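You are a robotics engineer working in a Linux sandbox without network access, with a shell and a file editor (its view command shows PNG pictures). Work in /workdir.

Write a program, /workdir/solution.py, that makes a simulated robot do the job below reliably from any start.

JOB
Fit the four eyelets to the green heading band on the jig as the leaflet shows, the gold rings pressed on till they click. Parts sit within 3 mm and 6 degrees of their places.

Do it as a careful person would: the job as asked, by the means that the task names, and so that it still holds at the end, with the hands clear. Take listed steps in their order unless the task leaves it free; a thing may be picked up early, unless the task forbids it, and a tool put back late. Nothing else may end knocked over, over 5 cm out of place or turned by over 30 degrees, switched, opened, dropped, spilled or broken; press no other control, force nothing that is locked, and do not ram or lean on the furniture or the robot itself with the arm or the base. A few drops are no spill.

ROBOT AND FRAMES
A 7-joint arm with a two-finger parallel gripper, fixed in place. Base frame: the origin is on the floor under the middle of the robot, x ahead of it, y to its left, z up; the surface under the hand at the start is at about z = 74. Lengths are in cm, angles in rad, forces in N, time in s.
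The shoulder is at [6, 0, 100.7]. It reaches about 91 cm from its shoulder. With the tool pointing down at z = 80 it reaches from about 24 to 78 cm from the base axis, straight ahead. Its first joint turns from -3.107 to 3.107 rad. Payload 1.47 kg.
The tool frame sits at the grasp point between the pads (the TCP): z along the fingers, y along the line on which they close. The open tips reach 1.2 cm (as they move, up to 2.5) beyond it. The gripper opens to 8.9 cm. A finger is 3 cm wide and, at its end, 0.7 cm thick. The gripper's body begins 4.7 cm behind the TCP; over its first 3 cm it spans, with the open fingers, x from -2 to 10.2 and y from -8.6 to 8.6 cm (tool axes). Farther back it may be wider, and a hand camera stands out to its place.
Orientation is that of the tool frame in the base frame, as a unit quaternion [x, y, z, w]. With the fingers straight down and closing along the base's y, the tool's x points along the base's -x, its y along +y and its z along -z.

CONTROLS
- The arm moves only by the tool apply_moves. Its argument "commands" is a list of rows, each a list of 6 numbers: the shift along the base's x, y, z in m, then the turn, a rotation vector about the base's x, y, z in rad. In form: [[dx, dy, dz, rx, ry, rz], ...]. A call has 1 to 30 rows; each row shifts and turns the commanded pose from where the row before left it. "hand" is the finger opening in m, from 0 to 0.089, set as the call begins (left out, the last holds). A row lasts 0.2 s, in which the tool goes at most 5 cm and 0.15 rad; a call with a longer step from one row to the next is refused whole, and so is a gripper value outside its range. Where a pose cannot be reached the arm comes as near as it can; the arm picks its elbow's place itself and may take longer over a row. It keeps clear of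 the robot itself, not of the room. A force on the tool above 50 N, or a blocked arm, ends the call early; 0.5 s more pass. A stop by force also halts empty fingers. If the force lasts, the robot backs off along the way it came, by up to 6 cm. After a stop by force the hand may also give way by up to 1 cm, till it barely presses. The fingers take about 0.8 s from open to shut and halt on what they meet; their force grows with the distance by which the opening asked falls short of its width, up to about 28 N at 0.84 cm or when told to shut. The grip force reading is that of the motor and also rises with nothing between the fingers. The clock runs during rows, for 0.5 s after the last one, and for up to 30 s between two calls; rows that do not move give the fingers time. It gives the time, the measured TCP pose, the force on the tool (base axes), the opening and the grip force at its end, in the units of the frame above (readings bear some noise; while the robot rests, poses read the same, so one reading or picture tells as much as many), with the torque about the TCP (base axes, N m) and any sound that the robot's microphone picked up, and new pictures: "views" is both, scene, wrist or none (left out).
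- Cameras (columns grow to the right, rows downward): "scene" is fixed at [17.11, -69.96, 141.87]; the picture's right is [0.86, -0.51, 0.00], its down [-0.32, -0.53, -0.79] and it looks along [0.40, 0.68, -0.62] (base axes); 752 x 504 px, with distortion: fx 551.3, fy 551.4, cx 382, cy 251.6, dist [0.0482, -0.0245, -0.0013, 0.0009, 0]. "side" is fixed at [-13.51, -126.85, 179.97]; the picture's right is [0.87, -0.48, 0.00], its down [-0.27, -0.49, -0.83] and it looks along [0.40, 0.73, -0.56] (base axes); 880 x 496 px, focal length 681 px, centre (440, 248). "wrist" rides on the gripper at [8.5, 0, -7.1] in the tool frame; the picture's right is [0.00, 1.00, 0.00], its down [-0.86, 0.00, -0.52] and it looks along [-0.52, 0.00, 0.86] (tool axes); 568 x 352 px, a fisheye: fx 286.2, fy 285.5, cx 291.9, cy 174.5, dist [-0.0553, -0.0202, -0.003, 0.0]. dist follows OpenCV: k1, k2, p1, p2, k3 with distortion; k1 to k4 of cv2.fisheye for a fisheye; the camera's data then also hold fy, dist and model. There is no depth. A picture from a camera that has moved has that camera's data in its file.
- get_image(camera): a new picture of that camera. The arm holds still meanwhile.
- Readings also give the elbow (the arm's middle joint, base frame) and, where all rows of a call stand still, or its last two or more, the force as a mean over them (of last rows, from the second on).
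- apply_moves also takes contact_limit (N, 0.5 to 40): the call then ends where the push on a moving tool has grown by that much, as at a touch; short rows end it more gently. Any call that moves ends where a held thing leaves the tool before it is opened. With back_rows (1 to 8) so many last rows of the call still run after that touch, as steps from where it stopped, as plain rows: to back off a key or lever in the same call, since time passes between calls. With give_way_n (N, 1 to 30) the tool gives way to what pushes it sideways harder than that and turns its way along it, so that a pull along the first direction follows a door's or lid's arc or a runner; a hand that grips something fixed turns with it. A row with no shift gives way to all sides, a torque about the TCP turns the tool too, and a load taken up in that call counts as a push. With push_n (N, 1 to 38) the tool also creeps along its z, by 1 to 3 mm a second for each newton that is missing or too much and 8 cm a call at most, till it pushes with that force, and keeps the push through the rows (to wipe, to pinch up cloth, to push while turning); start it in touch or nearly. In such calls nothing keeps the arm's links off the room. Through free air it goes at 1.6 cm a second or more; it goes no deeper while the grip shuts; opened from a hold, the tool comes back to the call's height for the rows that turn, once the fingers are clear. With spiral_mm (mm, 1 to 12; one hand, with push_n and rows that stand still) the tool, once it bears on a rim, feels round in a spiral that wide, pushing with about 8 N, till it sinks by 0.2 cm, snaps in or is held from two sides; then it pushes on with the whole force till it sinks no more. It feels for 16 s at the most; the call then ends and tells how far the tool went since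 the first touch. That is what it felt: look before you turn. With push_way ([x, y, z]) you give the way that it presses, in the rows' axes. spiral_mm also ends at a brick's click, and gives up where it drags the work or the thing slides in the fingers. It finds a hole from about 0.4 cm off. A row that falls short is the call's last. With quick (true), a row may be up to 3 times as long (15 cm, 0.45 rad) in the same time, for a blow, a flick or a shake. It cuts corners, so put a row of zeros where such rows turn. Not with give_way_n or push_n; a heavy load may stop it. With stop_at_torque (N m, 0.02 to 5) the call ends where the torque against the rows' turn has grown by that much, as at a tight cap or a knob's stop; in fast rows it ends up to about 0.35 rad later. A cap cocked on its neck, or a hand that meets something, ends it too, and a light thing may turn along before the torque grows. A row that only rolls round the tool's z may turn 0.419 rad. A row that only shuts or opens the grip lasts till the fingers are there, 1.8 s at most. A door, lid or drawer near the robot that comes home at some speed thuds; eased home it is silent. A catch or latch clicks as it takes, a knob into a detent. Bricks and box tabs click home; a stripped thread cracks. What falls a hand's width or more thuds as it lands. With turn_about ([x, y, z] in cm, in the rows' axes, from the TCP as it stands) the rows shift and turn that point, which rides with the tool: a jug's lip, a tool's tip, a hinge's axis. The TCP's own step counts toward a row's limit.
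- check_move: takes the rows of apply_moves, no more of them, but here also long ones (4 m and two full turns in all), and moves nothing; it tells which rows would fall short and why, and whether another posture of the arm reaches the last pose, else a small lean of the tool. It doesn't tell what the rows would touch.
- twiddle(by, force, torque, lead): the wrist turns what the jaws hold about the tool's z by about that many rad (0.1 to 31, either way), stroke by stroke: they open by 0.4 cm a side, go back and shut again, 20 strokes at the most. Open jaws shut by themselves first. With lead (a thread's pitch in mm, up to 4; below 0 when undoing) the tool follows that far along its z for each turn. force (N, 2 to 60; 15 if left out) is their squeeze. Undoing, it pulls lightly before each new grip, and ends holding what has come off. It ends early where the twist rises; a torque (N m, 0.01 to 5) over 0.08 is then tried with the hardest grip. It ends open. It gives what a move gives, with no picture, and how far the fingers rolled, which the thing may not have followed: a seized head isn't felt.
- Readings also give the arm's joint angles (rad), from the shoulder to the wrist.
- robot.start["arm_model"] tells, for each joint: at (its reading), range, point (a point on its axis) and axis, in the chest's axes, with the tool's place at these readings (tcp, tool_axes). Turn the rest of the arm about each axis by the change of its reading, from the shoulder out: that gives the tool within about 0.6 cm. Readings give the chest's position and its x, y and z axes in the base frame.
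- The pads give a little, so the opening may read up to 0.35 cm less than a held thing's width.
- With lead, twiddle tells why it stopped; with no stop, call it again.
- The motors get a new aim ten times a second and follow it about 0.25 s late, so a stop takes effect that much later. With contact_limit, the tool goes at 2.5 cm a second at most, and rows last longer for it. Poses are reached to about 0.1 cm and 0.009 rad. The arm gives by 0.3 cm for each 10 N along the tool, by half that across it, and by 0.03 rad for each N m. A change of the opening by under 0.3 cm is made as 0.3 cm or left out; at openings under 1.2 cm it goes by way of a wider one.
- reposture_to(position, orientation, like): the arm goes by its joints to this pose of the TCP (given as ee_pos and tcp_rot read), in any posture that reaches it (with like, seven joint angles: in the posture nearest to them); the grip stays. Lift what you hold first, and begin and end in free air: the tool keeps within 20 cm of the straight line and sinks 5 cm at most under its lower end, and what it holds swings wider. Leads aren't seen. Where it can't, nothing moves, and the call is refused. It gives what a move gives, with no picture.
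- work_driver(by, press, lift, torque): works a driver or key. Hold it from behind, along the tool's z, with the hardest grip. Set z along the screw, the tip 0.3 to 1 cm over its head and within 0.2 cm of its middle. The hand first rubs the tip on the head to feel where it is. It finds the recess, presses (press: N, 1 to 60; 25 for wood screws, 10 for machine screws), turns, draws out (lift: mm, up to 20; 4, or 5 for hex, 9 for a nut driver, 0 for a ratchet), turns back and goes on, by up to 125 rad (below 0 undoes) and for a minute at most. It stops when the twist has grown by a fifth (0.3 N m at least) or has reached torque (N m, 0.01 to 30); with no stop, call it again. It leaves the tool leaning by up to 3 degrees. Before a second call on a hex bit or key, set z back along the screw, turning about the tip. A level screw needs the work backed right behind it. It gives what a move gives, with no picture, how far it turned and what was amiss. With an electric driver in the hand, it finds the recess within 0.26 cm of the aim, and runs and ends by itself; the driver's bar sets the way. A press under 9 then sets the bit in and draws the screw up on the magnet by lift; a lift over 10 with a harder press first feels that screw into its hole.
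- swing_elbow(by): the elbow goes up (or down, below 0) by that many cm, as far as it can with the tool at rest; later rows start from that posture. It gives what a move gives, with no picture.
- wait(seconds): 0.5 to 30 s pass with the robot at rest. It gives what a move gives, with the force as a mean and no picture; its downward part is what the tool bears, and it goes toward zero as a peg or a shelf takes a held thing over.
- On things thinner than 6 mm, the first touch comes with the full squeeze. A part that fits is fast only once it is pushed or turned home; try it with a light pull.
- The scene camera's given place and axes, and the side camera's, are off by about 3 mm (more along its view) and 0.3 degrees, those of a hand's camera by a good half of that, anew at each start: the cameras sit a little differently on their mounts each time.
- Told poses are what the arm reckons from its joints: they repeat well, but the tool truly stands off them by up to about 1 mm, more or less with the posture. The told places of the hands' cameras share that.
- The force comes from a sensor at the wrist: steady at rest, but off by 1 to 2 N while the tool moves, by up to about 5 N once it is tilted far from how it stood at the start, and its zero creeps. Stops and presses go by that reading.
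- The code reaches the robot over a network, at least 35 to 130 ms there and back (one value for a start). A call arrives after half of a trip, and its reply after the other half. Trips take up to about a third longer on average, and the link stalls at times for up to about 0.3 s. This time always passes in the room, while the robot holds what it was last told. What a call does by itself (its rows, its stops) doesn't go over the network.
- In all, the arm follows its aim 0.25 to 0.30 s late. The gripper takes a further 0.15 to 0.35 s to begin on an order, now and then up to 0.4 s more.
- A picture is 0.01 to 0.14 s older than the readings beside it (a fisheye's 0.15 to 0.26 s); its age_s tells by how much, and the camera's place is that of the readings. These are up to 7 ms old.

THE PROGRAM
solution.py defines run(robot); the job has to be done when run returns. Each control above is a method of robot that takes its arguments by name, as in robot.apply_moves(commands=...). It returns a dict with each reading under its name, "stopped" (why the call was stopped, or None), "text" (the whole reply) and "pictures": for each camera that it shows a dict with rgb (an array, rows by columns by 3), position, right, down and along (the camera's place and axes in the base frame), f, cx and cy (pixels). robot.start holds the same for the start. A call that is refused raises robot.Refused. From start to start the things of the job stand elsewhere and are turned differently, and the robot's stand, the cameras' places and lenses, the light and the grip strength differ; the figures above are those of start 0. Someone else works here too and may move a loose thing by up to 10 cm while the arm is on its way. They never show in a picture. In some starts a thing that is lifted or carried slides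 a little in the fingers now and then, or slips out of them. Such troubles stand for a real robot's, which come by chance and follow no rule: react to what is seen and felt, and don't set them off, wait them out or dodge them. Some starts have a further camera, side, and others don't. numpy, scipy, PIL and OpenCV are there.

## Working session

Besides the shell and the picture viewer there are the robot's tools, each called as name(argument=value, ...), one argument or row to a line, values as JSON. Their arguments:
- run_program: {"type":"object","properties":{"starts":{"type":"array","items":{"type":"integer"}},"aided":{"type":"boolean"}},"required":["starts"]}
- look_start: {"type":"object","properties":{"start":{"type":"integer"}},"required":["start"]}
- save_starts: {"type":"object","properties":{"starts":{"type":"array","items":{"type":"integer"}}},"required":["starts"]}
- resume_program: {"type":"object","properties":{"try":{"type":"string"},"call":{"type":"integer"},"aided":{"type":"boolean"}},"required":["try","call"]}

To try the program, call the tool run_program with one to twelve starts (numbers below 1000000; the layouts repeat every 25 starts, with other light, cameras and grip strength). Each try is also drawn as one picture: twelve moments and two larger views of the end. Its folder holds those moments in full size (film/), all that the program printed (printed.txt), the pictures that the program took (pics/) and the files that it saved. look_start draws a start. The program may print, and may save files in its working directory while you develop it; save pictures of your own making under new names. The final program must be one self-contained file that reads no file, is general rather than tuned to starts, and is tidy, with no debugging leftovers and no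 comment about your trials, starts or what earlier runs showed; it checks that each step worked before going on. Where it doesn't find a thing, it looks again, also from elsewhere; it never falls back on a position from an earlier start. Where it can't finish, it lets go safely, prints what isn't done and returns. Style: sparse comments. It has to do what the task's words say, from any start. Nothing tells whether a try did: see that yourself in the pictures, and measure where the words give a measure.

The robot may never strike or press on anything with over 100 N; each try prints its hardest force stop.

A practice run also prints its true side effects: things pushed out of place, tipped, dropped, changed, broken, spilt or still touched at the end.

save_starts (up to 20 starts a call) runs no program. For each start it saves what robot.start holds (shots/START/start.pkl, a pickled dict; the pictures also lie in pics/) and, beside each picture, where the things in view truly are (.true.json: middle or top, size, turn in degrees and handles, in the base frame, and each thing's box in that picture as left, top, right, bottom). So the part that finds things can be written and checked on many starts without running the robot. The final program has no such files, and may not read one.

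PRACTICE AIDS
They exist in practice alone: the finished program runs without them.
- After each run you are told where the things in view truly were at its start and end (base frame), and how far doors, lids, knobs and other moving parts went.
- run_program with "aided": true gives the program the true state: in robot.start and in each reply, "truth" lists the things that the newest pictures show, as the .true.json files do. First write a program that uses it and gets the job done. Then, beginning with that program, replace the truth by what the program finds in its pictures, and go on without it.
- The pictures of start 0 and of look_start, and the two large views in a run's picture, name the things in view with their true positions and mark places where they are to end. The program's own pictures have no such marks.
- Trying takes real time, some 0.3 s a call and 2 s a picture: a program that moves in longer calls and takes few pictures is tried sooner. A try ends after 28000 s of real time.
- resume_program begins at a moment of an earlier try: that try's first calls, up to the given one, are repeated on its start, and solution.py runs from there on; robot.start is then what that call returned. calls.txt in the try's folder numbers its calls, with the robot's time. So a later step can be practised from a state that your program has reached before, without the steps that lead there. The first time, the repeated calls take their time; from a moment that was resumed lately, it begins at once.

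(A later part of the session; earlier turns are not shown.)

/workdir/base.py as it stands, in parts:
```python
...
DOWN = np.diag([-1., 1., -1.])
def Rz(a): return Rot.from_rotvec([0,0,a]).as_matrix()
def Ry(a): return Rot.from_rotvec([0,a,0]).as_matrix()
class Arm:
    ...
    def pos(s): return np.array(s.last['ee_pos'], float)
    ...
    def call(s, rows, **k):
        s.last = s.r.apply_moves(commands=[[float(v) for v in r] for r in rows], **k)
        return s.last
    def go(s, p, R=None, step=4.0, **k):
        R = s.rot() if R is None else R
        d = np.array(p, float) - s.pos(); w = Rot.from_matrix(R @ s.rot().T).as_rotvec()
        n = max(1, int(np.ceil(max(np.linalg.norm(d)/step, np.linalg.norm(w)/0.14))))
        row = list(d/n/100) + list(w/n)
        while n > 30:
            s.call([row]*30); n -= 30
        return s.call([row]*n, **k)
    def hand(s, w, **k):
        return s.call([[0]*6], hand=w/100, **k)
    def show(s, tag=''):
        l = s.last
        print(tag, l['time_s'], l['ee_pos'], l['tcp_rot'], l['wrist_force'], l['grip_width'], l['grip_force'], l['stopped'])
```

run_program(
  starts=[0],
  aided=true,
)

```text
start 0: the program ran to its end; ended at 93 s after 52 calls; force stops 0; side effects: none; picture: runs/003_start0/film.png
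truly, at the start (base frame, cm): collar ring middle [72.4, 28.0, 74.7], turned -176.0 degrees; collar ring middle [40.9, 36.4, 74.7], turned 6.0 degrees; collar ring middle [58.6, 46.5, 74.7], turned 36.0 degrees; collar ring middle [74.4, 40.4, 74.7], turned 58.0 degrees; heading band middle [68.2, 0.0, 75.8], turned -90.0 degrees; face ring middle [55.2, -32.7, 75.3], turned -80.0 degrees; face ring middle [55.2, -39.5, 75.3], turned -90.0 degrees; face ring middle [63.9, -30.4, 75.3], turned -94.0 degrees; face ring middle [64.2, -39.8, 75.3], turned -90.0 degrees
truly, at the end (base frame, cm): collar ring middle [72.4, 28.0, 74.7], turned -176.0 degrees; collar ring middle [40.9, 36.4, 74.7], turned 6.0 degrees; collar ring middle [58.6, 46.5, 74.7], turned 36.0 degrees; collar ring middle [74.4, 40.4, 74.7], turned 58.0 degrees; heading band middle [68.2, 0.0, 75.8], turned -90.0 degrees; face ring middle [55.1, -32.3, 75.3], turned -79.0 degrees; face ring middle [55.2, -39.5, 75.3], turned -90.0 degrees; face ring middle [63.9, -30.4, 75.3], turned -94.0 degrees; face ring middle [64.2, -39.8, 75.3], turned -90.0 degrees; eyelet leaflet middle [92.8, -10.2, 87.3], turned -88.0 degrees
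stopped in row 14: the force on the tool changed by as much as was asked; the commanded pose now lies on the row's line, as far along as the tool got
hand 45.2 [42.0, -10.04, 79.0] [0.002, 1.0, -0.003, -0.002] [0.1, 0.0, -0.3] 4.48 0.1 None
touch 4.5 48.9 [42.01, -10.03, 76.36] [-0.003, 1.0, 0.001, 0.0] [0.0, -0.1, 0.4] 4.48 0.1 stopped in row 11: the force on the tool changed by as much as was asked; the commanded pose now lies on the row's line, as far along as the tool got
hand 50.8 [41.94, -9.98, 79.0] [0.003, 1.0, 0.002, 0.001] [0.1, 0.0, 0.0] 3.0 0.0 None
touch 3 54.4 [42.0, -10.03, 76.46] [0.0, 1.0, 0.0, 0.0] [0.1, 0.0, 0.2] 3.0 0.1 stopped in row 11: the force on the tool changed by as much as was asked; the commanded pose now lies on the row's line, as far along as the tool got
time_s: 54.4
ee_pos: [42.0, -10.03, 76.46]
tcp_rot: [0.0, 1.0, 0.0, 0.0]
wrist_force: [0.1, 0.0, 0.2]
ft_torque: [0.0, 0.02, 0.01]
grip_width: 3.0
grip_force: 0.1
joint angles: [-1.789, 1.1, 1.477, 2.482, -1.335, 1.15, -2.522]
elbow: [5.4, -26.8, 113.6]
joints allow a turn about the tool's z of: [6.283, -0.524]
chest position: [-0.0, 0.01, 100.71]
chest axes: [[1.0, 0.0, 0.0], [0.0, 1.0, 0.0], [0.0, 0.0, 1.0]]
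stopped in row 11: the force on the tool changed by as much as was asked; the commanded pose now lies on the row's line, as far along as the tool got
hand 56.4 [42.01, -9.96, 79.0] [0.0, 1.0, -0.001, 0.0] [0.1, 0.1, 0.1] 1.48 0.0 None
touch 1.5 59.9 [42.02, -9.97, 76.52] [0.0, 1.0, -0.001, 0.0] [0.2, 0.0, 0.5] 1.48 0.1 stopped in row 11: the force on the tool changed by as much as was asked; the commanded pose now lies on the row's line, as far along as the tool got
hand 61.9 [41.97, -10.0, 78.96] [0.0, 1.0, -0.001, 0.0] [0.1, -0.1, 0.3] 0.0 23.0 None
touch 0 65.7 [42.05, -10.03, 76.45] [0.0, 1.0, 0.003, 0.002] [0.1, 0.0, 0.8] 0.0 22.2 stopped in row 12: the force on the tool changed by as much as was asked; the commanded pose now lies on the row's line, as far along as the tool got
touch (55, 0) 73.4 [55.0, 0.02, 77.92] [0.001, 1.0, -0.002, 0.001] [0.1, -0.1, 0.4] 0.0 22.6 stopped in row 15: the force on the tool changed by as much as was asked; the commanded pose now lies on the row's line, as far along as the tool got
touch (55.2, -36) 91.2 [54.37, -35.79, 77.37] [0.026, 1.0, -0.001, 0.001] [-0.1, -0.1, 0.5] 0.0 23.0 stopped in row 21: the force on the tool changed by as much as was asked; the commanded pose now lies on the row's line, as far along as the tool got
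```

```bash
cd /workdir/runs/003_start0; ls . pics; head -c 6000 printed.txt; cat calls.txt | tail -12; cat > /workdir/mont.py <<'EOF'
import sys
from PIL import Image, ImageDraw
out, cols, sc = sys.argv[1], int(sys.argv[2]), float(sys.argv[3])
fs = sys.argv[4:]
ims=[Image.open(f).convert('RGB') for f in fs]
ims=[i.resize((int(i.width*sc),int(i.height*sc)),Image.LANCZOS) for i in ims]
w=max(i.width for i in ims); h=max(i.height for i in ims)
W=Image.new('RGB',(w*cols,h*((len(ims)+cols-1)//cols)))
for k,i in enumerate(ims):
    ImageDraw.Draw(i).text((3,3),fs[k][-34:],fill=(255,255,0))
    W.paste(i,(w*(k%cols),h*(k//cols)))
W.save(out)
EOF
python3 /workdir/mont.py /workdir/tmp/m.png 3 1.2 $(ls pics/*wrist.png | head -12)
```

```text
.:
calls.txt
film
film.png
pics
printed.txt
solution.py

pics:
000_scene.json
000_scene.png
000_side.json
000_side.png
000_wrist.json
000_wrist.png
001_wrist.json
001_wrist.png
002_wrist.json
002_wrist.png
004_wrist.json
004_wrist.png
006_wrist.json
006_wrist.png
007_wrist.json
007_wrist.png
008_wrist.json
008_wrist.png
009_wrist.json
009_wrist.png
011_wrist.json
011_wrist.png
012_wrist.json
012_wrist.png
014_wrist.json
014_wrist.png
016_wrist.json
016_wrist.png
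019_wrist.json
019_wrist.png
024_wrist.json
024_wrist.png
029_wrist.json
029_wrist.png
034_wrist.json
034_wrist.png
039_wrist.json
039_wrist.png
044_wrist.json
044_wrist.png
049_wrist.json
049_wrist.png
057_scene.json
057_scene.png
057_wrist.json
057_wrist.png
064_scene.json
064_scene.png
064_wrist.json
064_wrist.png
[{'name': 'collar ring', 'centre': [72.4, 28.0, 74.7], 'size': [4.5, 4.5, 1.4], 'yaw': -176.0, 'tilt': 0, 'foot_top_z': [74.0, 75.4]}, {'name': 'collar ring', 'centre': [40.9, 36.4, 74.7], 'size': [4.5, 4.5, 1.4], 'yaw': 6.0, 'tilt': 0, 'foot_top_z': [74.0, 75.4]}, {'name': 'collar ring', 'centre': [58.6, 46.5, 74.7], 'size': [4.5, 4.5, 1.4], 'yaw': 36.0, 'tilt': 0, 'foot_top_z': [74.0, 75.4]}, {'name': 'collar ring', 'centre': [74.4, 40.4, 74.7], 'size': [4.5, 4.5, 1.4], 'yaw': 58.0, 'tilt': 0, 'foot_top_z': [74.0, 75.4]}, {'name': 'heading band', 'centre': [68.2, 0.0, 75.8], 'size': [40.0, 6.0, 0.4], 'yaw': -90.0, 'tilt': 0, 'foot_top_z': [75.6, 75.9]}, {'name': 'face ring', 'centre': [55.2, -32.7, 75.3], 'size': [4.5, 4.5, 0.8], 'yaw': -80.0, 'tilt': 0, 'foot_top_z': [74.9, 75.7]}, {'name': 'face ring', 'centre': [55.2, -39.5, 75.3], 'size': [4.5, 4.5, 0.8], 'yaw': -90.0, 'tilt': 0, 'foot_top_z': [74.9, 75.7]}, {'name': 'face ring', 'centre': [63.9, -30.4, 75.3], 'size': [4.5, 4.5, 0.8], 'yaw': -94.0, 'tilt': 0, 'foot_top_z': [74.9, 75.7]}, {'name': 'face ring', 'centre': [64.2, -39.8, 75.3], 'size': [4.5, 4.5, 0.8], 'yaw': -90.0, 'tilt': 0, 'foot_top_z': [74.9, 75.7]}]
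time_s: 1.8
ee_pos: [40.93, 36.43, 84.04]
tcp_rot: [0.0, 1.0, -0.001, 0.0]
wrist_force: [0.0, 0.1, 0.5]
ft_torque: [-0.02, 0.0, 0.0]
grip_width: 8.88
grip_force: 0.0
joint angles: [0.627, 0.284, 0.188, 2.073, -0.077, 0.791, -2.279]
elbow: [16.09, 8.5, 127.41]
joints allow a turn about the tool's z of: [6.109, -0.873]
chest position: [-0.0, 0.01, 100.71]
chest axes: [[1.0, 0.0, 0.0], [0.0, 1.0, 0.0], [0.0, 0.0, 1.0]]
dict_keys(['stopped', 'text', 'time_s', 'ee_pos', 'tcp_rot', 'wrist_force', 'ft_torque', 'grip_width', 'grip_force', 'joint angles', 'elbow', "joints allow a turn about the tool's z of", 'chest position', 'chest axes', 'truth', 'pictures'])
 2.8 [40.94, 36.36, 77.96] [0.0, 1.0, 0.0, 0.0] [0.2, -0.1, 0.3] 8.88 0.0 None
 6.0 [55.1, 15.05, 85.99] [0.0, 1.0, 0.001, -0.001] [-0.3, 0.3, 0.1] 8.88 0.0 None
 7.0 [55.04, 14.95, 80.1] [0.0, 1.0, 0.0, 0.0] [0.2, 0.2, 0.3] 8.88 0.1 None
 8.8 [54.87, -0.04, 91.95] [0.0, 1.0, 0.0, 0.0] [-0.3, -0.5, 0.0] 8.88 0.0 None
 10.2 [68.11, 0.01, 91.94] [0.0, 1.0, 0.0, -0.002] [0.3, -0.1, 0.2] 8.88 0.1 None
 11.6 [68.0, 5.04, 81.04] [-0.001, 1.0, 0.001, 0.004] [0.4, -0.1, 0.7] 8.88 0.1 None
 13.4 [65.88, -0.06, 89.98] [0.094, 0.935, -0.035, 0.339] [0.2, 0.2, -0.1] 8.88 0.1 None
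 16.6 [55.35, -32.52, 86.05] [0.002, 1.0, -0.001, 0.002] [0.1, -0.2, 0.3] 8.88 0.0 None
 18.4 [55.09, -32.77, 78.55] [0.002, 1.0, 0.0, 0.0] [0.0, 0.0, 0.0] 8.88 0.1 None
 20.9 [47.32, -32.65, 79.21] [0.001, 0.972, -0.001, 0.235] [0.2, 0.2, -0.2] 8.88 0.0 None
 22.9 [42.04, -10.0, 80.05] [0.003, 1.0, -0.002, 0.0] [0.1, -0.2, 0.1] 8.88 0.0 None
hand 23.7 [42.02, -9.99, 80.05] [0.003, 1.0, -0.001, 0.0] [0.0, -0.2, 0.1] 8.88 0.1 None
touch 8.9 29.4 [42.03, -10.0, 75.22] [-0.002, 1.0, 0.0, 0.001] [0.2, -0.5, 0.5] 8.88 0.1 stopped in row 21: the force on the tool changed by as much as was asked; the commanded pose now lies on the row's line, as far along as the tool got
hand 32.4 [41.94, -10.09, 78.93] [0.002, 1.0, 0.002, 0.0] [0.1, 0.0, 0.2] 7.0 0.1 None
touch 7 37.1 [42.0, -10.0, 75.88] [-0.003, 1.0, -0.002, -0.003] [-0.2, -0.3, 0.8] 7.0 0.5 stopped in row 16: the force on the tool changed by as much as was asked; the commanded pose now lies on the row's line, as far along as the tool got
hand 39.0 [42.03, -9.97, 78.98] [0.002, 1.0, -0.001, 0.004] [0.0, -0.1, -0.1] 5.99 0.0 None
touch 6 43.2 [42.02, -9.94, 76.11] [-0.003, 1.0, 0.001, 0.0] [0.1, 0.2, 0.1] 5.99 0.1 stopped in row 14: the force on the tool changed by as much as was asked; the commanded pose now lies on the row's line, as far along as the tool got
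hand 45.2 [42.0, -10.04, 79.0] [0.002, 1.0, -0.003, -0.002] [0.1, 0.0, -0.3] 4.48 0.1 None
touch 4.5 48.9 [42.01, -10.03, 76.36] [-0.003, 1.0, 0.001, 0.0] [0.0, -0.1, 0.4] 4.48 0.1 stopped in row 11: the force on the tool changed by as much as was asked; the commanded pose now lies on the row's line, as far along as the tool got
hand 50.8 [41.94, -9.98, 79.0] [0.003, 1.0, 0.002, 0.001] [0.1, 0.0, 0.0] 3.0 0.0 None
touch 3 54.4 [42.0, -10.03, 76.46] [0.0, 1.0, 0.0, 0.0] [0.1, 0.0, 0.2] 3.0 0.1 stopped in row 11: the force on the tool changed by as much as was asked; the commanded pose now lies on the row's line, as far along as the tool got
time_s: 54.4
ee_pos: [42.0, -10.03, 76.46]
tcp_rot: [0.0, 1.0, 0.0, 0.0]
wrist_force: [0.1, 0.0, 0.2]
ft_torque: [0.0, 0.02, 0.01]
grip_width: 3.0
grip_force: 0.1
joint angles: [-1.789, 1.1, 1.477, 2.482, -1.335, 1.15, -2.522]
elbow: [5.4, -26.8, 113.6]
joints allow a turn about the tool's z of: [6.283, -0.524]
chest position: [-0.0, 0.01, 100.71]
chest axes: [[1.0, 0.0, 0.0], [0.0, 1.0, 0.0], [0.0, 0.0, 1.0]]
stopped in row 11: the force on the tool changed by as much as was asked; the commanded pose now lies on the row's line, as far along as the tool got
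hand 56.4 [42.01, -9.96, 79.0] [0.0, 1.0, -0.001, 0.0] [0.1, 0.1, 0.1] 1.48 0.0 None
touch 1.5 59.9 [42.02, -9.97, 76.52] [0.0, 1.0, -0.001, 0.0] [0.2, 0.0, 0.5] 1.48 0.1 stopped in row 11: the force on the tool changed by as much as was asked; the commanded pose now lies on the row's line, as far along as the tool got
hand 61.9 [41.97, -10.0, 78.96] [0.0, 1.0, -0.001, 0.0] [0.1, -0.1, 0.3] 0.0 23.0 None
touch 0 65.7 [42.05, -10.03, 76.45] [0.0, 1.0, 0.003, 0.002] [0.1, 0.0, 0.8] 0.0 22.2 stopped in row 12: the force on the tool changed by as much as was asked; the commanded pose now lies on the row's line, as far along as the tool got
touch (55, 0) 73.4 [55.0, 0.02, 77.92] [0.001, 1.0, -0.002, 0.001] [0.1, -0.1, 0.4] 0.0 22.6 stopped in row 15: the force on the tool changed by as much as was asked; the commanded pose now lies on the row's line, as far along as the tool got
touch (55.2, -36) 91.2 [54.37, -35.79, 77.37] [0.026, 1.0, -0.001, 0.001] [-0.1, -0.1, 0.5] 0.0 23.0 stopped in row 21: the force on the tool cha41 65.7 s apply_moves
42 66.5 s apply_moves
43 67.3 s apply_moves
44 69.0 s apply_moves
45 69.8 s apply_moves
46 73.4 s apply_moves
47 74.5 s apply_moves
48 77.8 s apply_moves
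49 79.4 s apply_moves
50 86.2 s apply_moves
51 91.2 s apply_moves
52 93.0 s apply_moves
```

View /workdir/tmp/m.png

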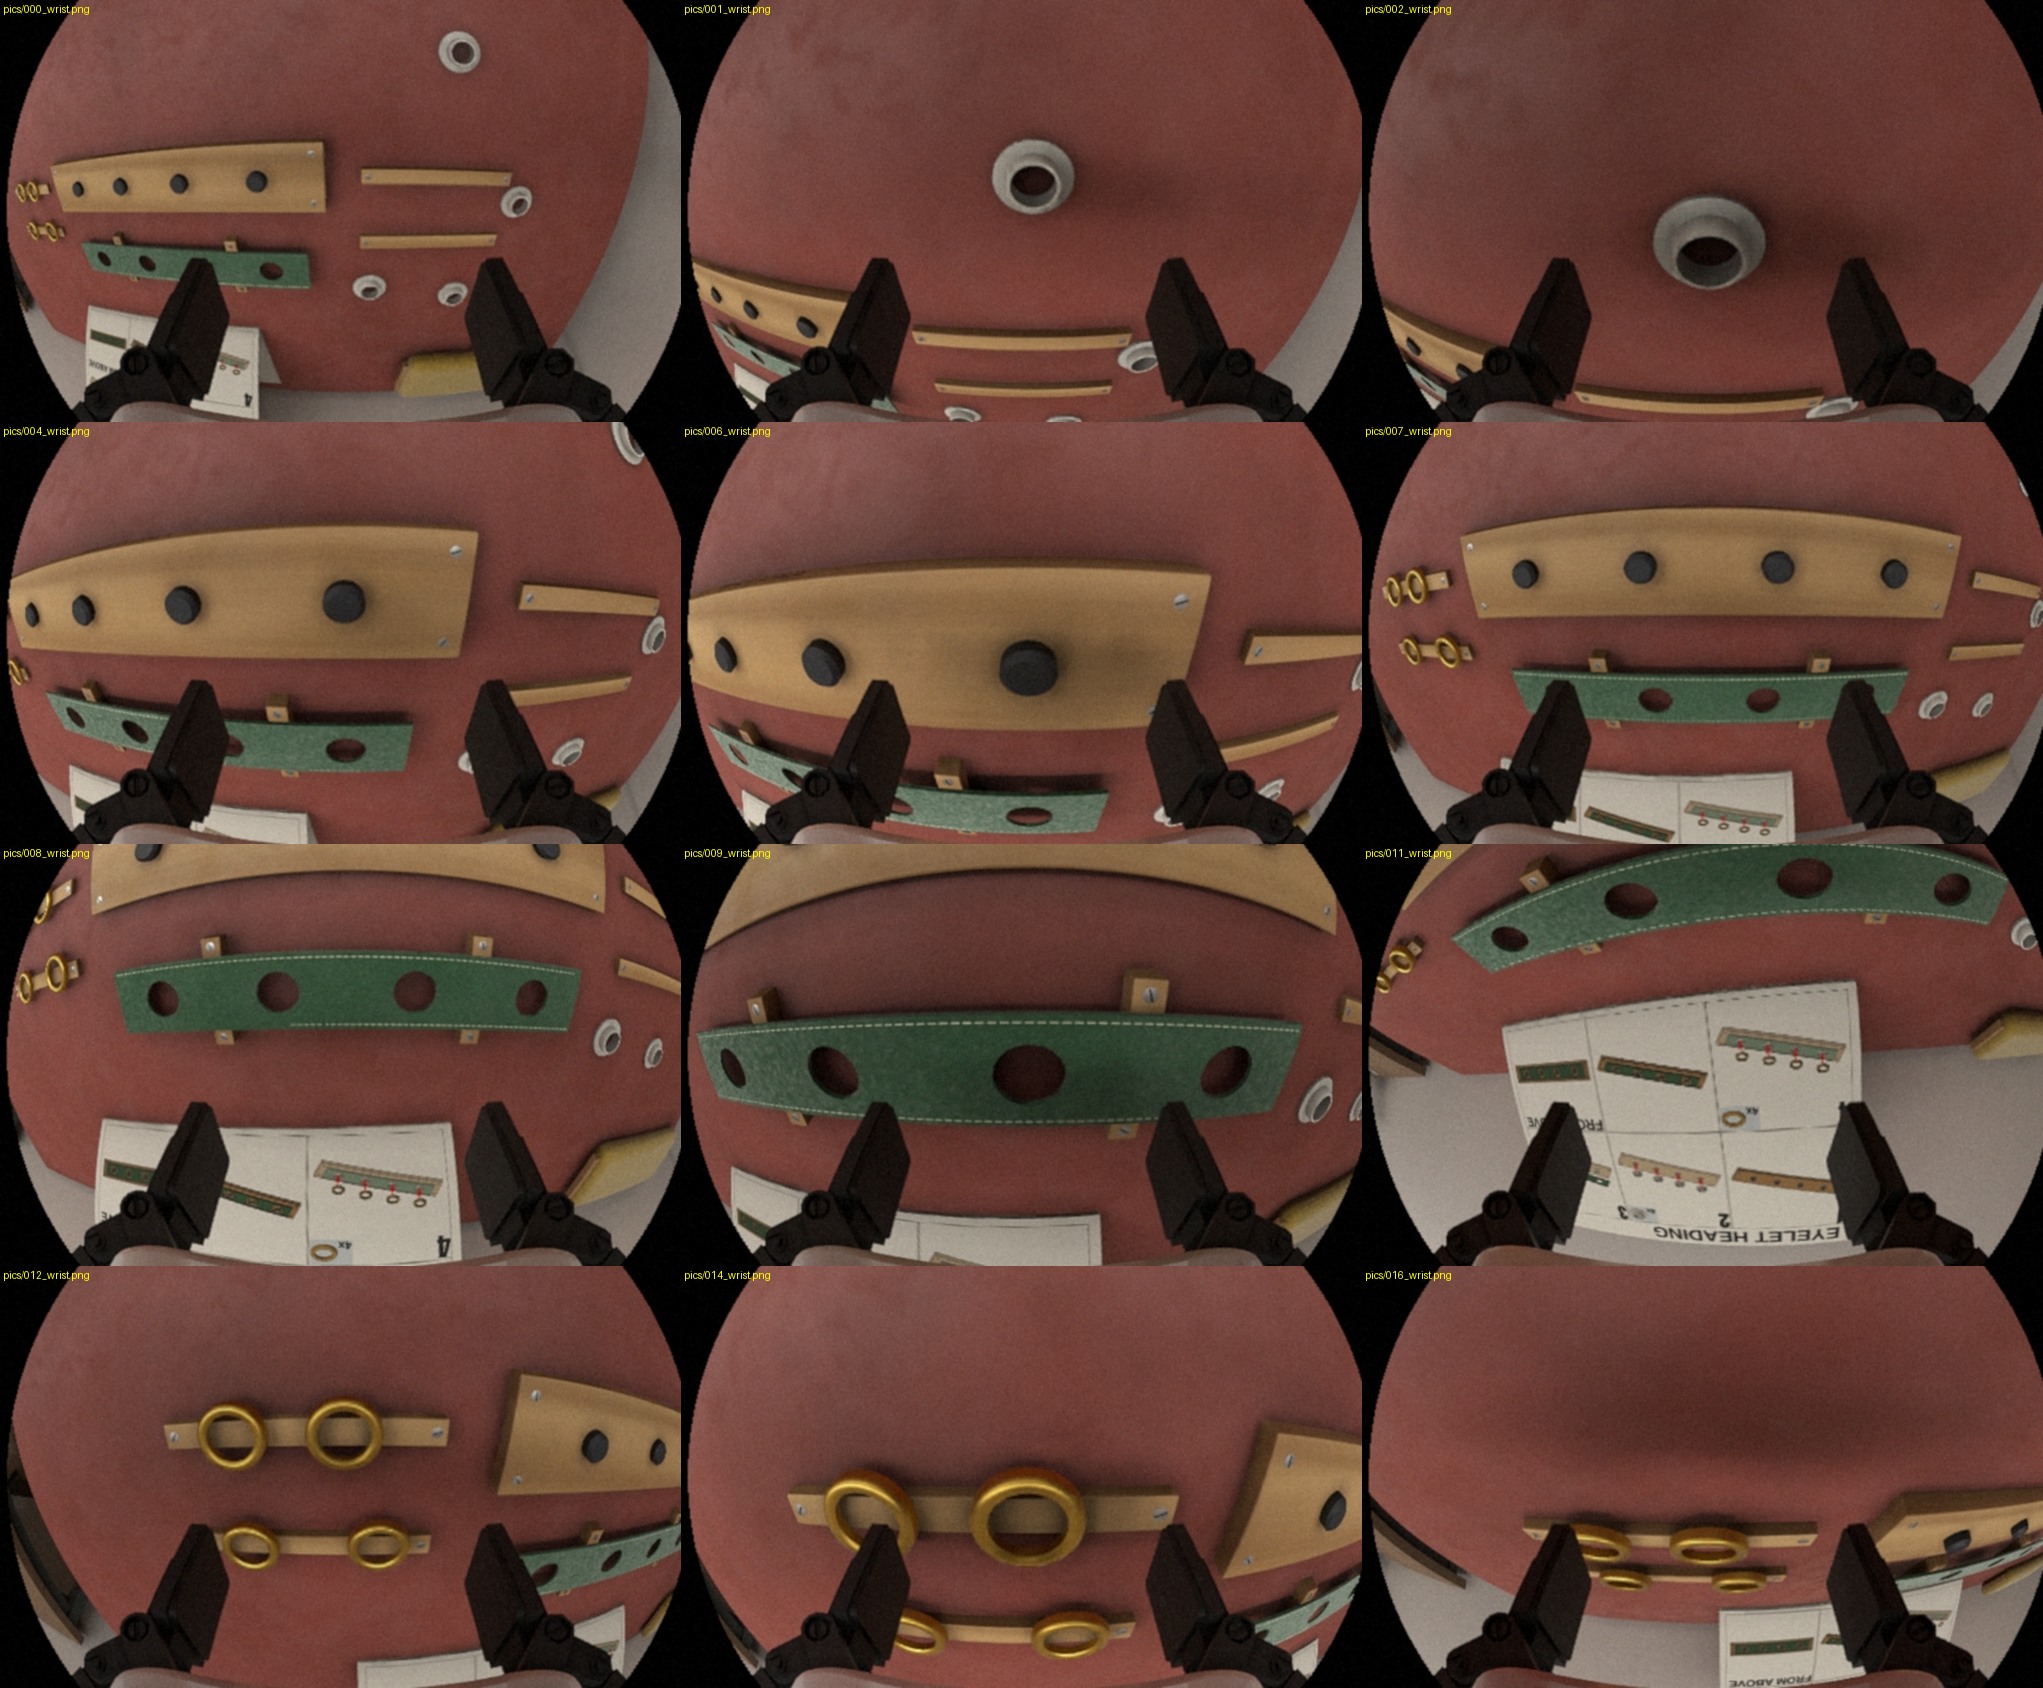

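```bash
cd /workdir/runs/003_start0; python3 -c "
from PIL import Image
L=[('002',285,202),('001',288,147),('006',284,206),('014',284,208),('009',285,190),('016',285,235)]
W=Image.new('RGB',(1800,1200))
for k,(n,x,y) in enumerate(L):
    W.paste(Image.open(f'pics/{n}_wrist.png').crop((x-60,y-60,x+60,y+60)).resize((600,600),Image.BICUBIC).point(lambda v:min(255,int(255*(v/200)**0.8))),(600*(k%3),600*(k//3)))
W.save('/workdir/tmp/m.png')"
```

```text
(no output)
```

View /workdir/tmp/m.png

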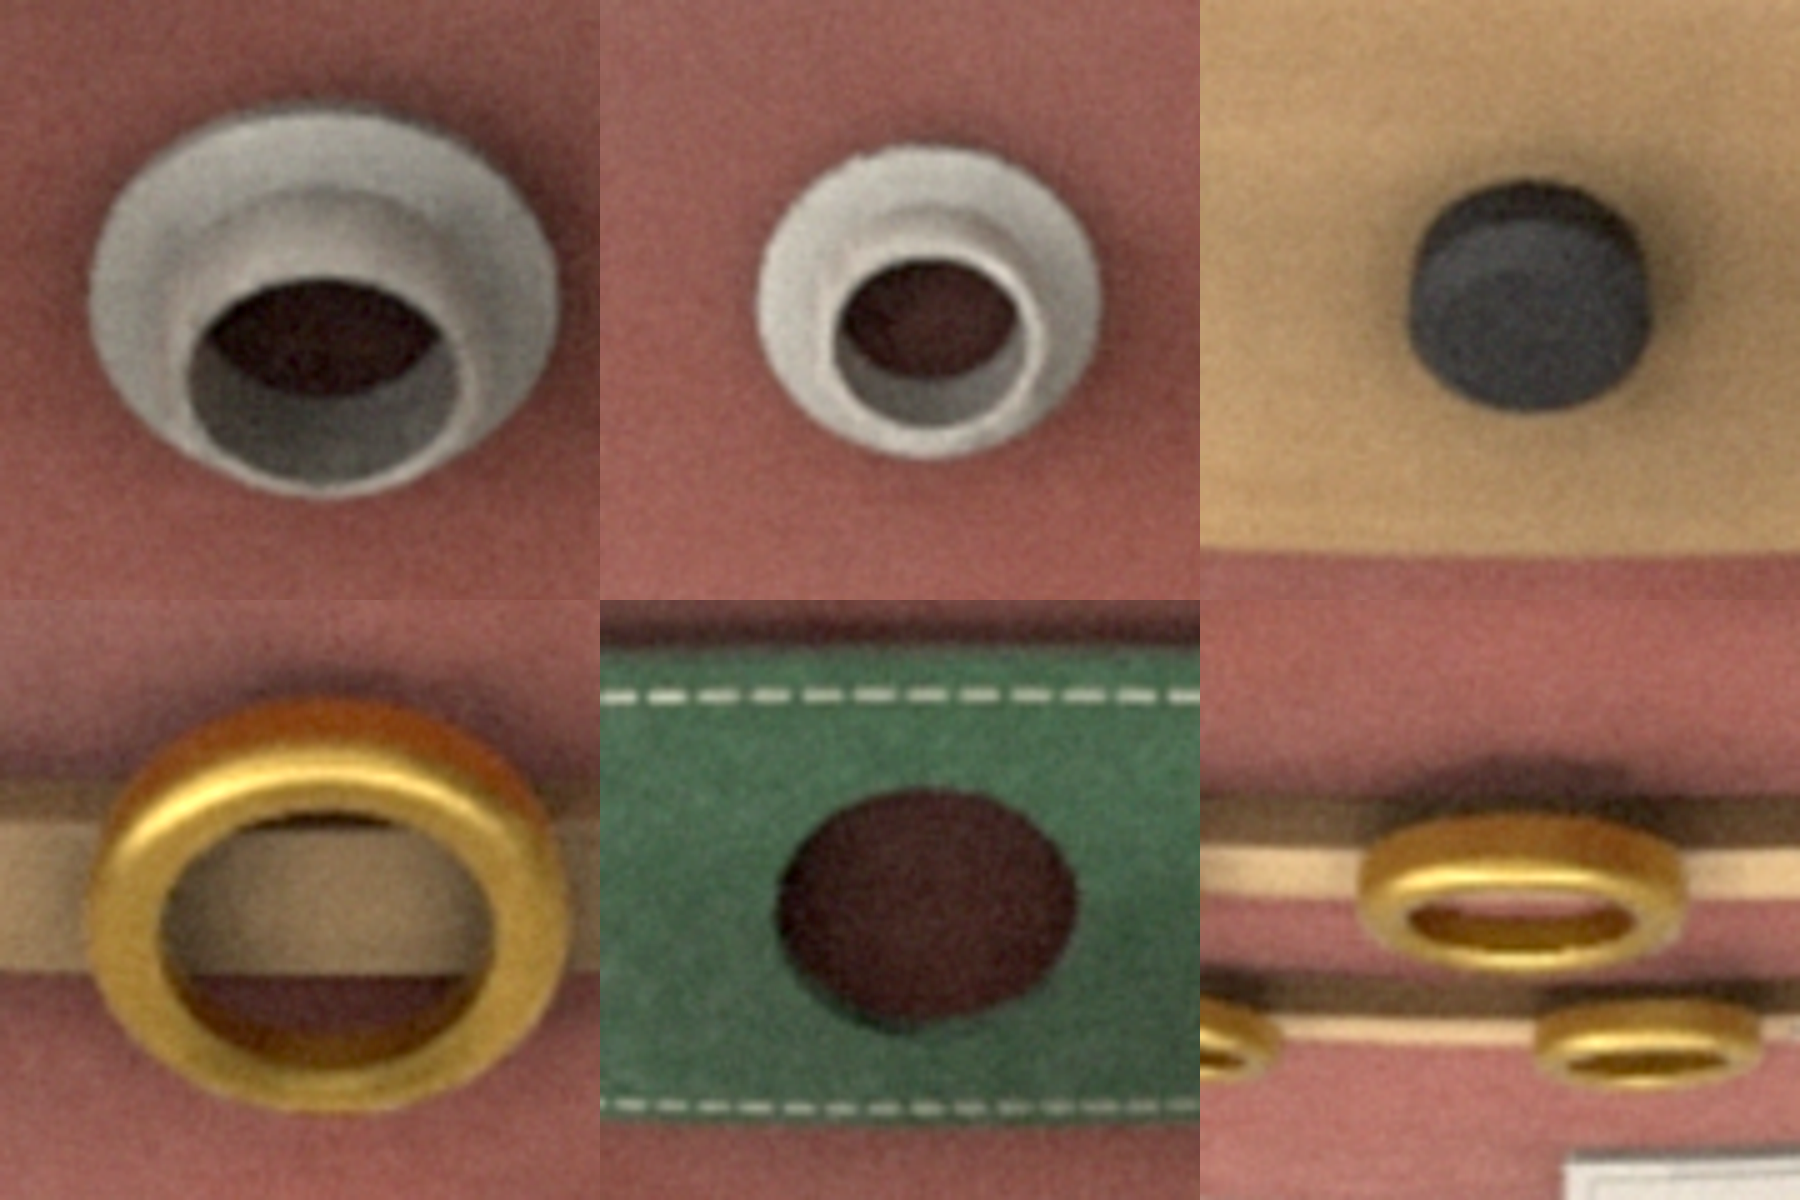

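```bash
cd /workdir; cat > cam0.py <<'EOF'
import numpy as np, cv2, json
from PIL import Image
class Cam:
    def __init__(s, pic):
        s.rgb = np.asarray(pic['rgb']); s.o = np.array(pic['position'], float)
        A = np.array([pic['right'], pic['down'], pic['along']], float)
        u,_,vt = np.linalg.svd(A); s.A = u@vt
        s.f = np.array([pic['f'], pic.get('fy', pic['f'])]); s.c = np.array([pic['cx'], pic['cy']])
        s.k = np.array(pic.get('dist', np.zeros(5)), float); s.fish = pic.get('model') == 'fisheye'
    def px(s, P):
        q = (np.asarray(P, float) - s.o) @ s.A.T; k = s.k
        if s.fish:
            r = np.hypot(q[...,0], q[...,1]) + 1e-12; t = np.arctan2(r, q[...,2]); t2 = t*t
            d = q[...,:2] * (t*(1+t2*(k[0]+t2*(k[1]+t2*(k[2]+t2*k[3]))))/r)[...,None]
        else:
            x, y = q[...,0]/q[...,2], q[...,1]/q[...,2]; r2 = x*x+y*y; g = 1+r2*(k[0]+r2*(k[1]+r2*k[4]))
            d = np.stack([x*g+2*k[2]*x*y+k[3]*(r2+2*x*x), y*g+k[2]*(r2+2*y*y)+2*k[3]*x*y], -1)
        return d*s.f + s.c
    def ortho(s, x0,x1,y0,y1,z,res):
        X,Y = np.meshgrid(np.arange(x0,x1,res), np.arange(y0,y1,res), indexing='ij')
        uv = s.px(np.stack([X,Y,np.full_like(X,z)],-1)).astype(np.float32)
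        return cv2.remap(s.rgb, uv[...,0], uv[...,1], cv2.INTER_CUBIC)
def loadpic(stem):
    d = json.load(open(stem+'.json')); d['rgb'] = np.array(Image.open(stem+'.png').convert('RGB')); return d
def load(stem): return Cam(loadpic(stem))
EOF
cat > tmp/a.py <<'EOF'
import sys; sys.path.insert(0,'/workdir')
from cam0 import *
ims=[]
for i in range(15):
    c=load(f'shots/{i}/pics/000_scene')
    o=c.ortho(20,115,-70,85,74.7,0.25)
    cv2.putText(o,str(i),(5,25),0,1,(255,255,0),2)
    for x in range(20,115,10): cv2.putText(o,str(x),(590,int((x-20)*4)+4),0,0.4,(0,255,255))
    for y in range(-60,85,20): cv2.putText(o,str(y),(int((y+70)*4)-6,375),0,0.4,(0,255,255))
    ims.append(o)
W=np.vstack([np.hstack(ims[k*3:k*3+3]) for k in range(5)])
Image.fromarray(W).save('tmp/m.png')
c=load('runs/003_start0/pics/007_wrist')
for z in (75.5,76,76.5):
    o=c.ortho(50,60,-20,20,z,0.05); m=(o[...,0]<85).astype(np.uint8)
    n,l,st,ce=cv2.connectedComponentsWithStats(m)
    print(z,[(round(50+q[1]*.05,2),round(-20+q[0]*.05,2),round(np.sqrt(s[4]/np.pi)*.05,2)) for s,q in zip(st[1:],ce[1:]) if s[4]>500])
EOF
python3 tmp/a.py
```

```text
75.5 [(np.float64(50.3), np.float64(3.02), np.float64(2.38)), (np.float64(54.96), np.float64(-15.52), np.float64(1.35)), (np.float64(54.99), np.float64(-5.39), np.float64(1.3)), (np.float64(55.01), np.float64(4.76), np.float64(1.31)), (np.float64(55.01), np.float64(14.87), np.float64(1.37)), (np.float64(59.35), np.float64(4.01), np.float64(1.32)), (np.float64(59.36), np.float64(12.61), np.float64(0.71)), (np.float64(59.42), np.float64(17.61), np.float64(0.72))]
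76 [(np.float64(50.24), np.float64(2.56), np.float64(2.26)), (np.float64(54.78), np.float64(-15.2), np.float64(1.32)), (np.float64(54.81), np.float64(-5.28), np.float64(1.28)), (np.float64(54.83), np.float64(4.66), np.float64(1.28)), (np.float64(54.83), np.float64(14.55), np.float64(1.34)), (np.float64(59.08), np.float64(5.87), np.float64(1.47)), (np.float64(59.14), np.float64(17.18), np.float64(0.7))]
76.5 [(np.float64(50.18), np.float64(2.07), np.float64(2.08)), (np.float64(54.59), np.float64(-14.87), np.float64(1.29)), (np.float64(54.63), np.float64(-5.16), np.float64(1.25)), (np.float64(54.64), np.float64(4.55), np.float64(1.25)), (np.float64(54.64), np.float64(14.23), np.float64(1.31)), (np.float64(58.8), np.float64(3.86), np.float64(1.26)), (np.float64(58.81), np.float64(12.07), np.float64(0.69)), (np.float64(58.86), np.float64(16.97), np.float64(0.71))]
```

View /workdir/tmp/m.png

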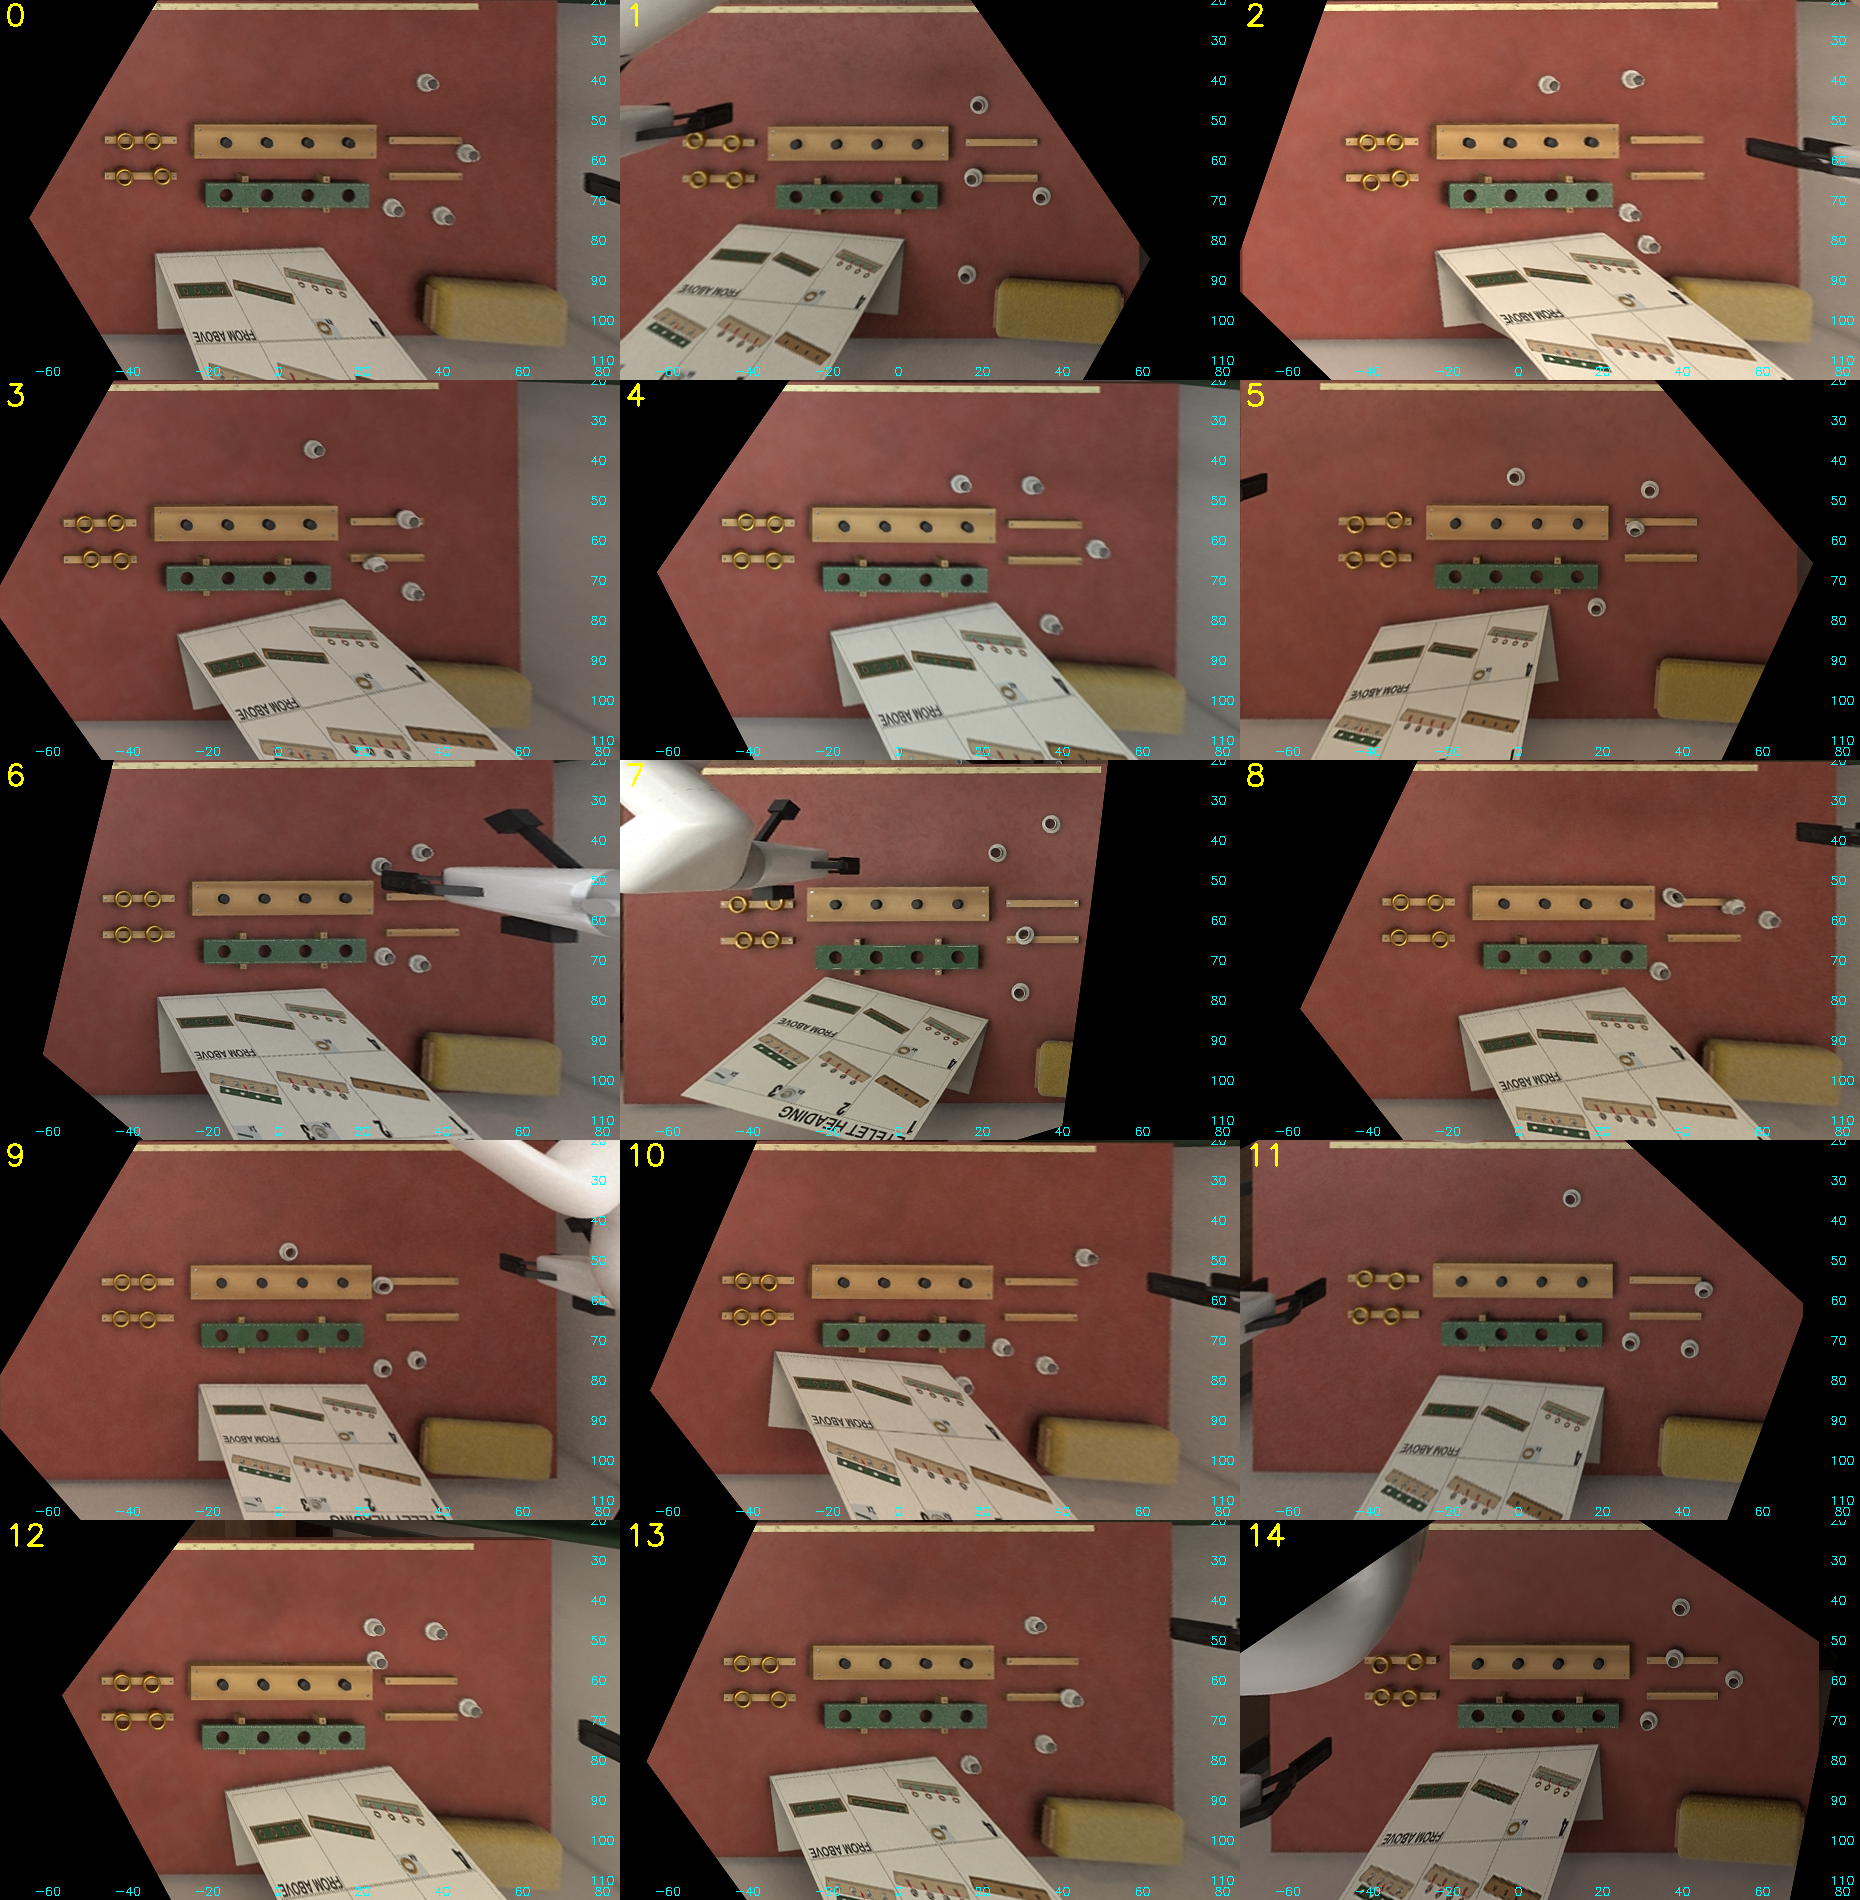

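```bash
cd /workdir; cat base.py > solution.py; cat >> solution.py <<'EOF'
def ext(w): return np.interp(w,[0,1.5,3,4.5,6,7,8.9],[2.47,2.5,2.46,2.35,2.11,1.88,1.22])
def run(robot):
    a = Arm(robot)
    T = robot.start['truth']
    col = [t['centre'] for t in T if t['name']=='collar ring']
    gold = [t['centre'] for t in T if t['name']=='face ring']
    band = [t['centre'] for t in T if t['name']=='heading band'][0]
    pegs = [[band[0]-13, band[1]+d] for d in (-15,-5,5,15)]
    R = Rz(-np.pi/2)@DOWN
    def exact(p,R,**k):
        a.go(p,R)
        if np.linalg.norm(a.pos()-p)>0.04 or k: a.go(p,R,**k)
    def T_(tag): 
        a.show(tag); print('   ', {k:v for k,v in a.last.items() if k in ('ft_torque','joint angles') or k not in robot.start and 'joints' not in k}, a.last['text'].split('1.0]]')[-1])
    for yaw,p in ((-0.3,[53,0,90]),(-1.57,[55.2,0,90]),(-1.57,[55.2,5,81]),(-3.14,[57,0,90]),(-3.14,[56,0,81]),(-4.7,[55.2,-5,82])):
        exact(p,Rz(yaw)@DOWN); a.call([[0]*6],views='wrist'); T_('cal')
    a.go([55,0,88],Rz(-3.14)@DOWN)
    for c,pg in zip(col,pegs):
        az = np.arctan2(c[1],c[0]-6); d=np.hypot(c[1],c[0]-6)
        tilt = 0 if d<68 else 0.2 if d<73 else 0.45
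        Rg = Rz(az)@Ry(-tilt)@Rz(-np.pi)@DOWN if tilt else R
        Rp = Rz(np.pi/2-az)@Rg if tilt else R
        zt = Rg[:,2]
        tip = np.array([c[0],c[1],74.45+1.5*np.sin(tilt)]) 
        off = tip - zt*ext(2.8) + Rg[:,0]*(0.8 if tilt else 0)*np.array([1,1,0]) - [c[0],c[1],74]
        base = np.array([c[0],c[1],74])
        a.go(base+off+[0,0,5],Rg,hand=0.05); a.call([[0]*6],views='wrist'); T_('above')
        exact(base+off+[0,0,1.5],Rg)
        a.go(base+off,Rg,step=0.5,contact_limit=4); T_('down')
        a.hand(0,views='both'); T_('grip')
        a.go(base+off+[0,0,7],Rg,views='wrist'); T_('lift')
        off2 = Rp@Rg.T@off
        b2 = np.array([*pg,75.5])
        a.go(b2+off2+[0,0,6],Rp)
        exact(b2+off2+[0,0,1.8],Rp,views='wrist'); T_('over')
        a.go(b2+off2+[0,0,-0.4],Rp,step=0.2,contact_limit=4,views='wrist'); T_('place'); print('   height',a.pos()-b2-off2)
        a.hand(4.5)
        a.go(b2+off2+[0,0,6],Rp,views='wrist')
    b=np.array([band[0],band[1],75.6]); off=np.array([0,0,ext(6)-0.2])
    a.go(b+off+[0,0,6],R,hand=0.08,views='wrist')
    exact(b+off+[0,0,1.5],R)
    a.go(b+off,R,step=0.5,contact_limit=4); T_('down')
    a.hand(6.4); T_('pre')
    a.hand(5.8,views='both'); T_('grip')
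    a.go(b+off+[0,0,5],R,step=1,views='both'); T_('lift')
    b2=np.array([band[0]-13,band[1],75.8])
    a.go(b2+off+[0,0,5],R,step=2)
    exact(b2+off+[0,0,1.8],R,views='both'); T_('over')
    a.go(b2+off+[0,0,-0.4],R,step=0.2,contact_limit=4,views='wrist'); T_('place'); print('   height',a.pos()-b2-off)
    a.hand(7.5)
    a.go(b2+off+[0,0,6],R,views='both')
    for c,pg in zip(gold,pegs[::-1]):
        b=np.array([c[0],c[1],74.9]); off=np.array([0,0,ext(4.5)+0.1])
        a.go(b+off+[0,0,6],R,hand=0.06,views='wrist')
        exact(b+off+[0,0,1.5],R)
        a.go(b+off,R,step=0.5,contact_limit=4); T_('down')
        a.hand(0,views='wrist'); T_('grip')
        a.go(b+off+[0,0,6],R,views='wrist'); T_('lift')
        b2=np.array([*pg,76.15])
        a.go(b2+off+[0,0,5],R)
        exact(b2+off+[0,0,1.5],R,views='wrist'); T_('over')
        a.go(b2+off+[0,0,-0.4],R,step=0.2,contact_limit=4,views='wrist'); T_('place'); print('   height',a.pos()-b2-off)
        if pg[1]>band[1]:
            for i in range(8):
                a.call([[0,0,-0.0015,0,0,0]]); T_('press'); print('   height',a.pos()-b2-off)
                if a.last['wrist_force'][2]>30: break
            a.hand(6,views='wrist')
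        else:
            a.hand(6,views='wrist')
            a.go(b2+off+[0,0,2],R)
            a.hand(3.1)
            a.go(b2+off+[0,0,-0.4],R,step=0.2,contact_limit=4,views='wrist'); T_('touch'); print('   height',a.pos()-b2-off)
            for i in range(12):
                a.call([[0,0,-0.0015,0,0,0]]); T_('press'); print('   height',a.pos()-b2-off)
                if a.last['wrist_force'][2]>36: break
        a.go(b2+off+[0,0,6],R,views='wrist')
    a.go([50,0,92],R,views='both')
EOF
```

```text
(no output)
```

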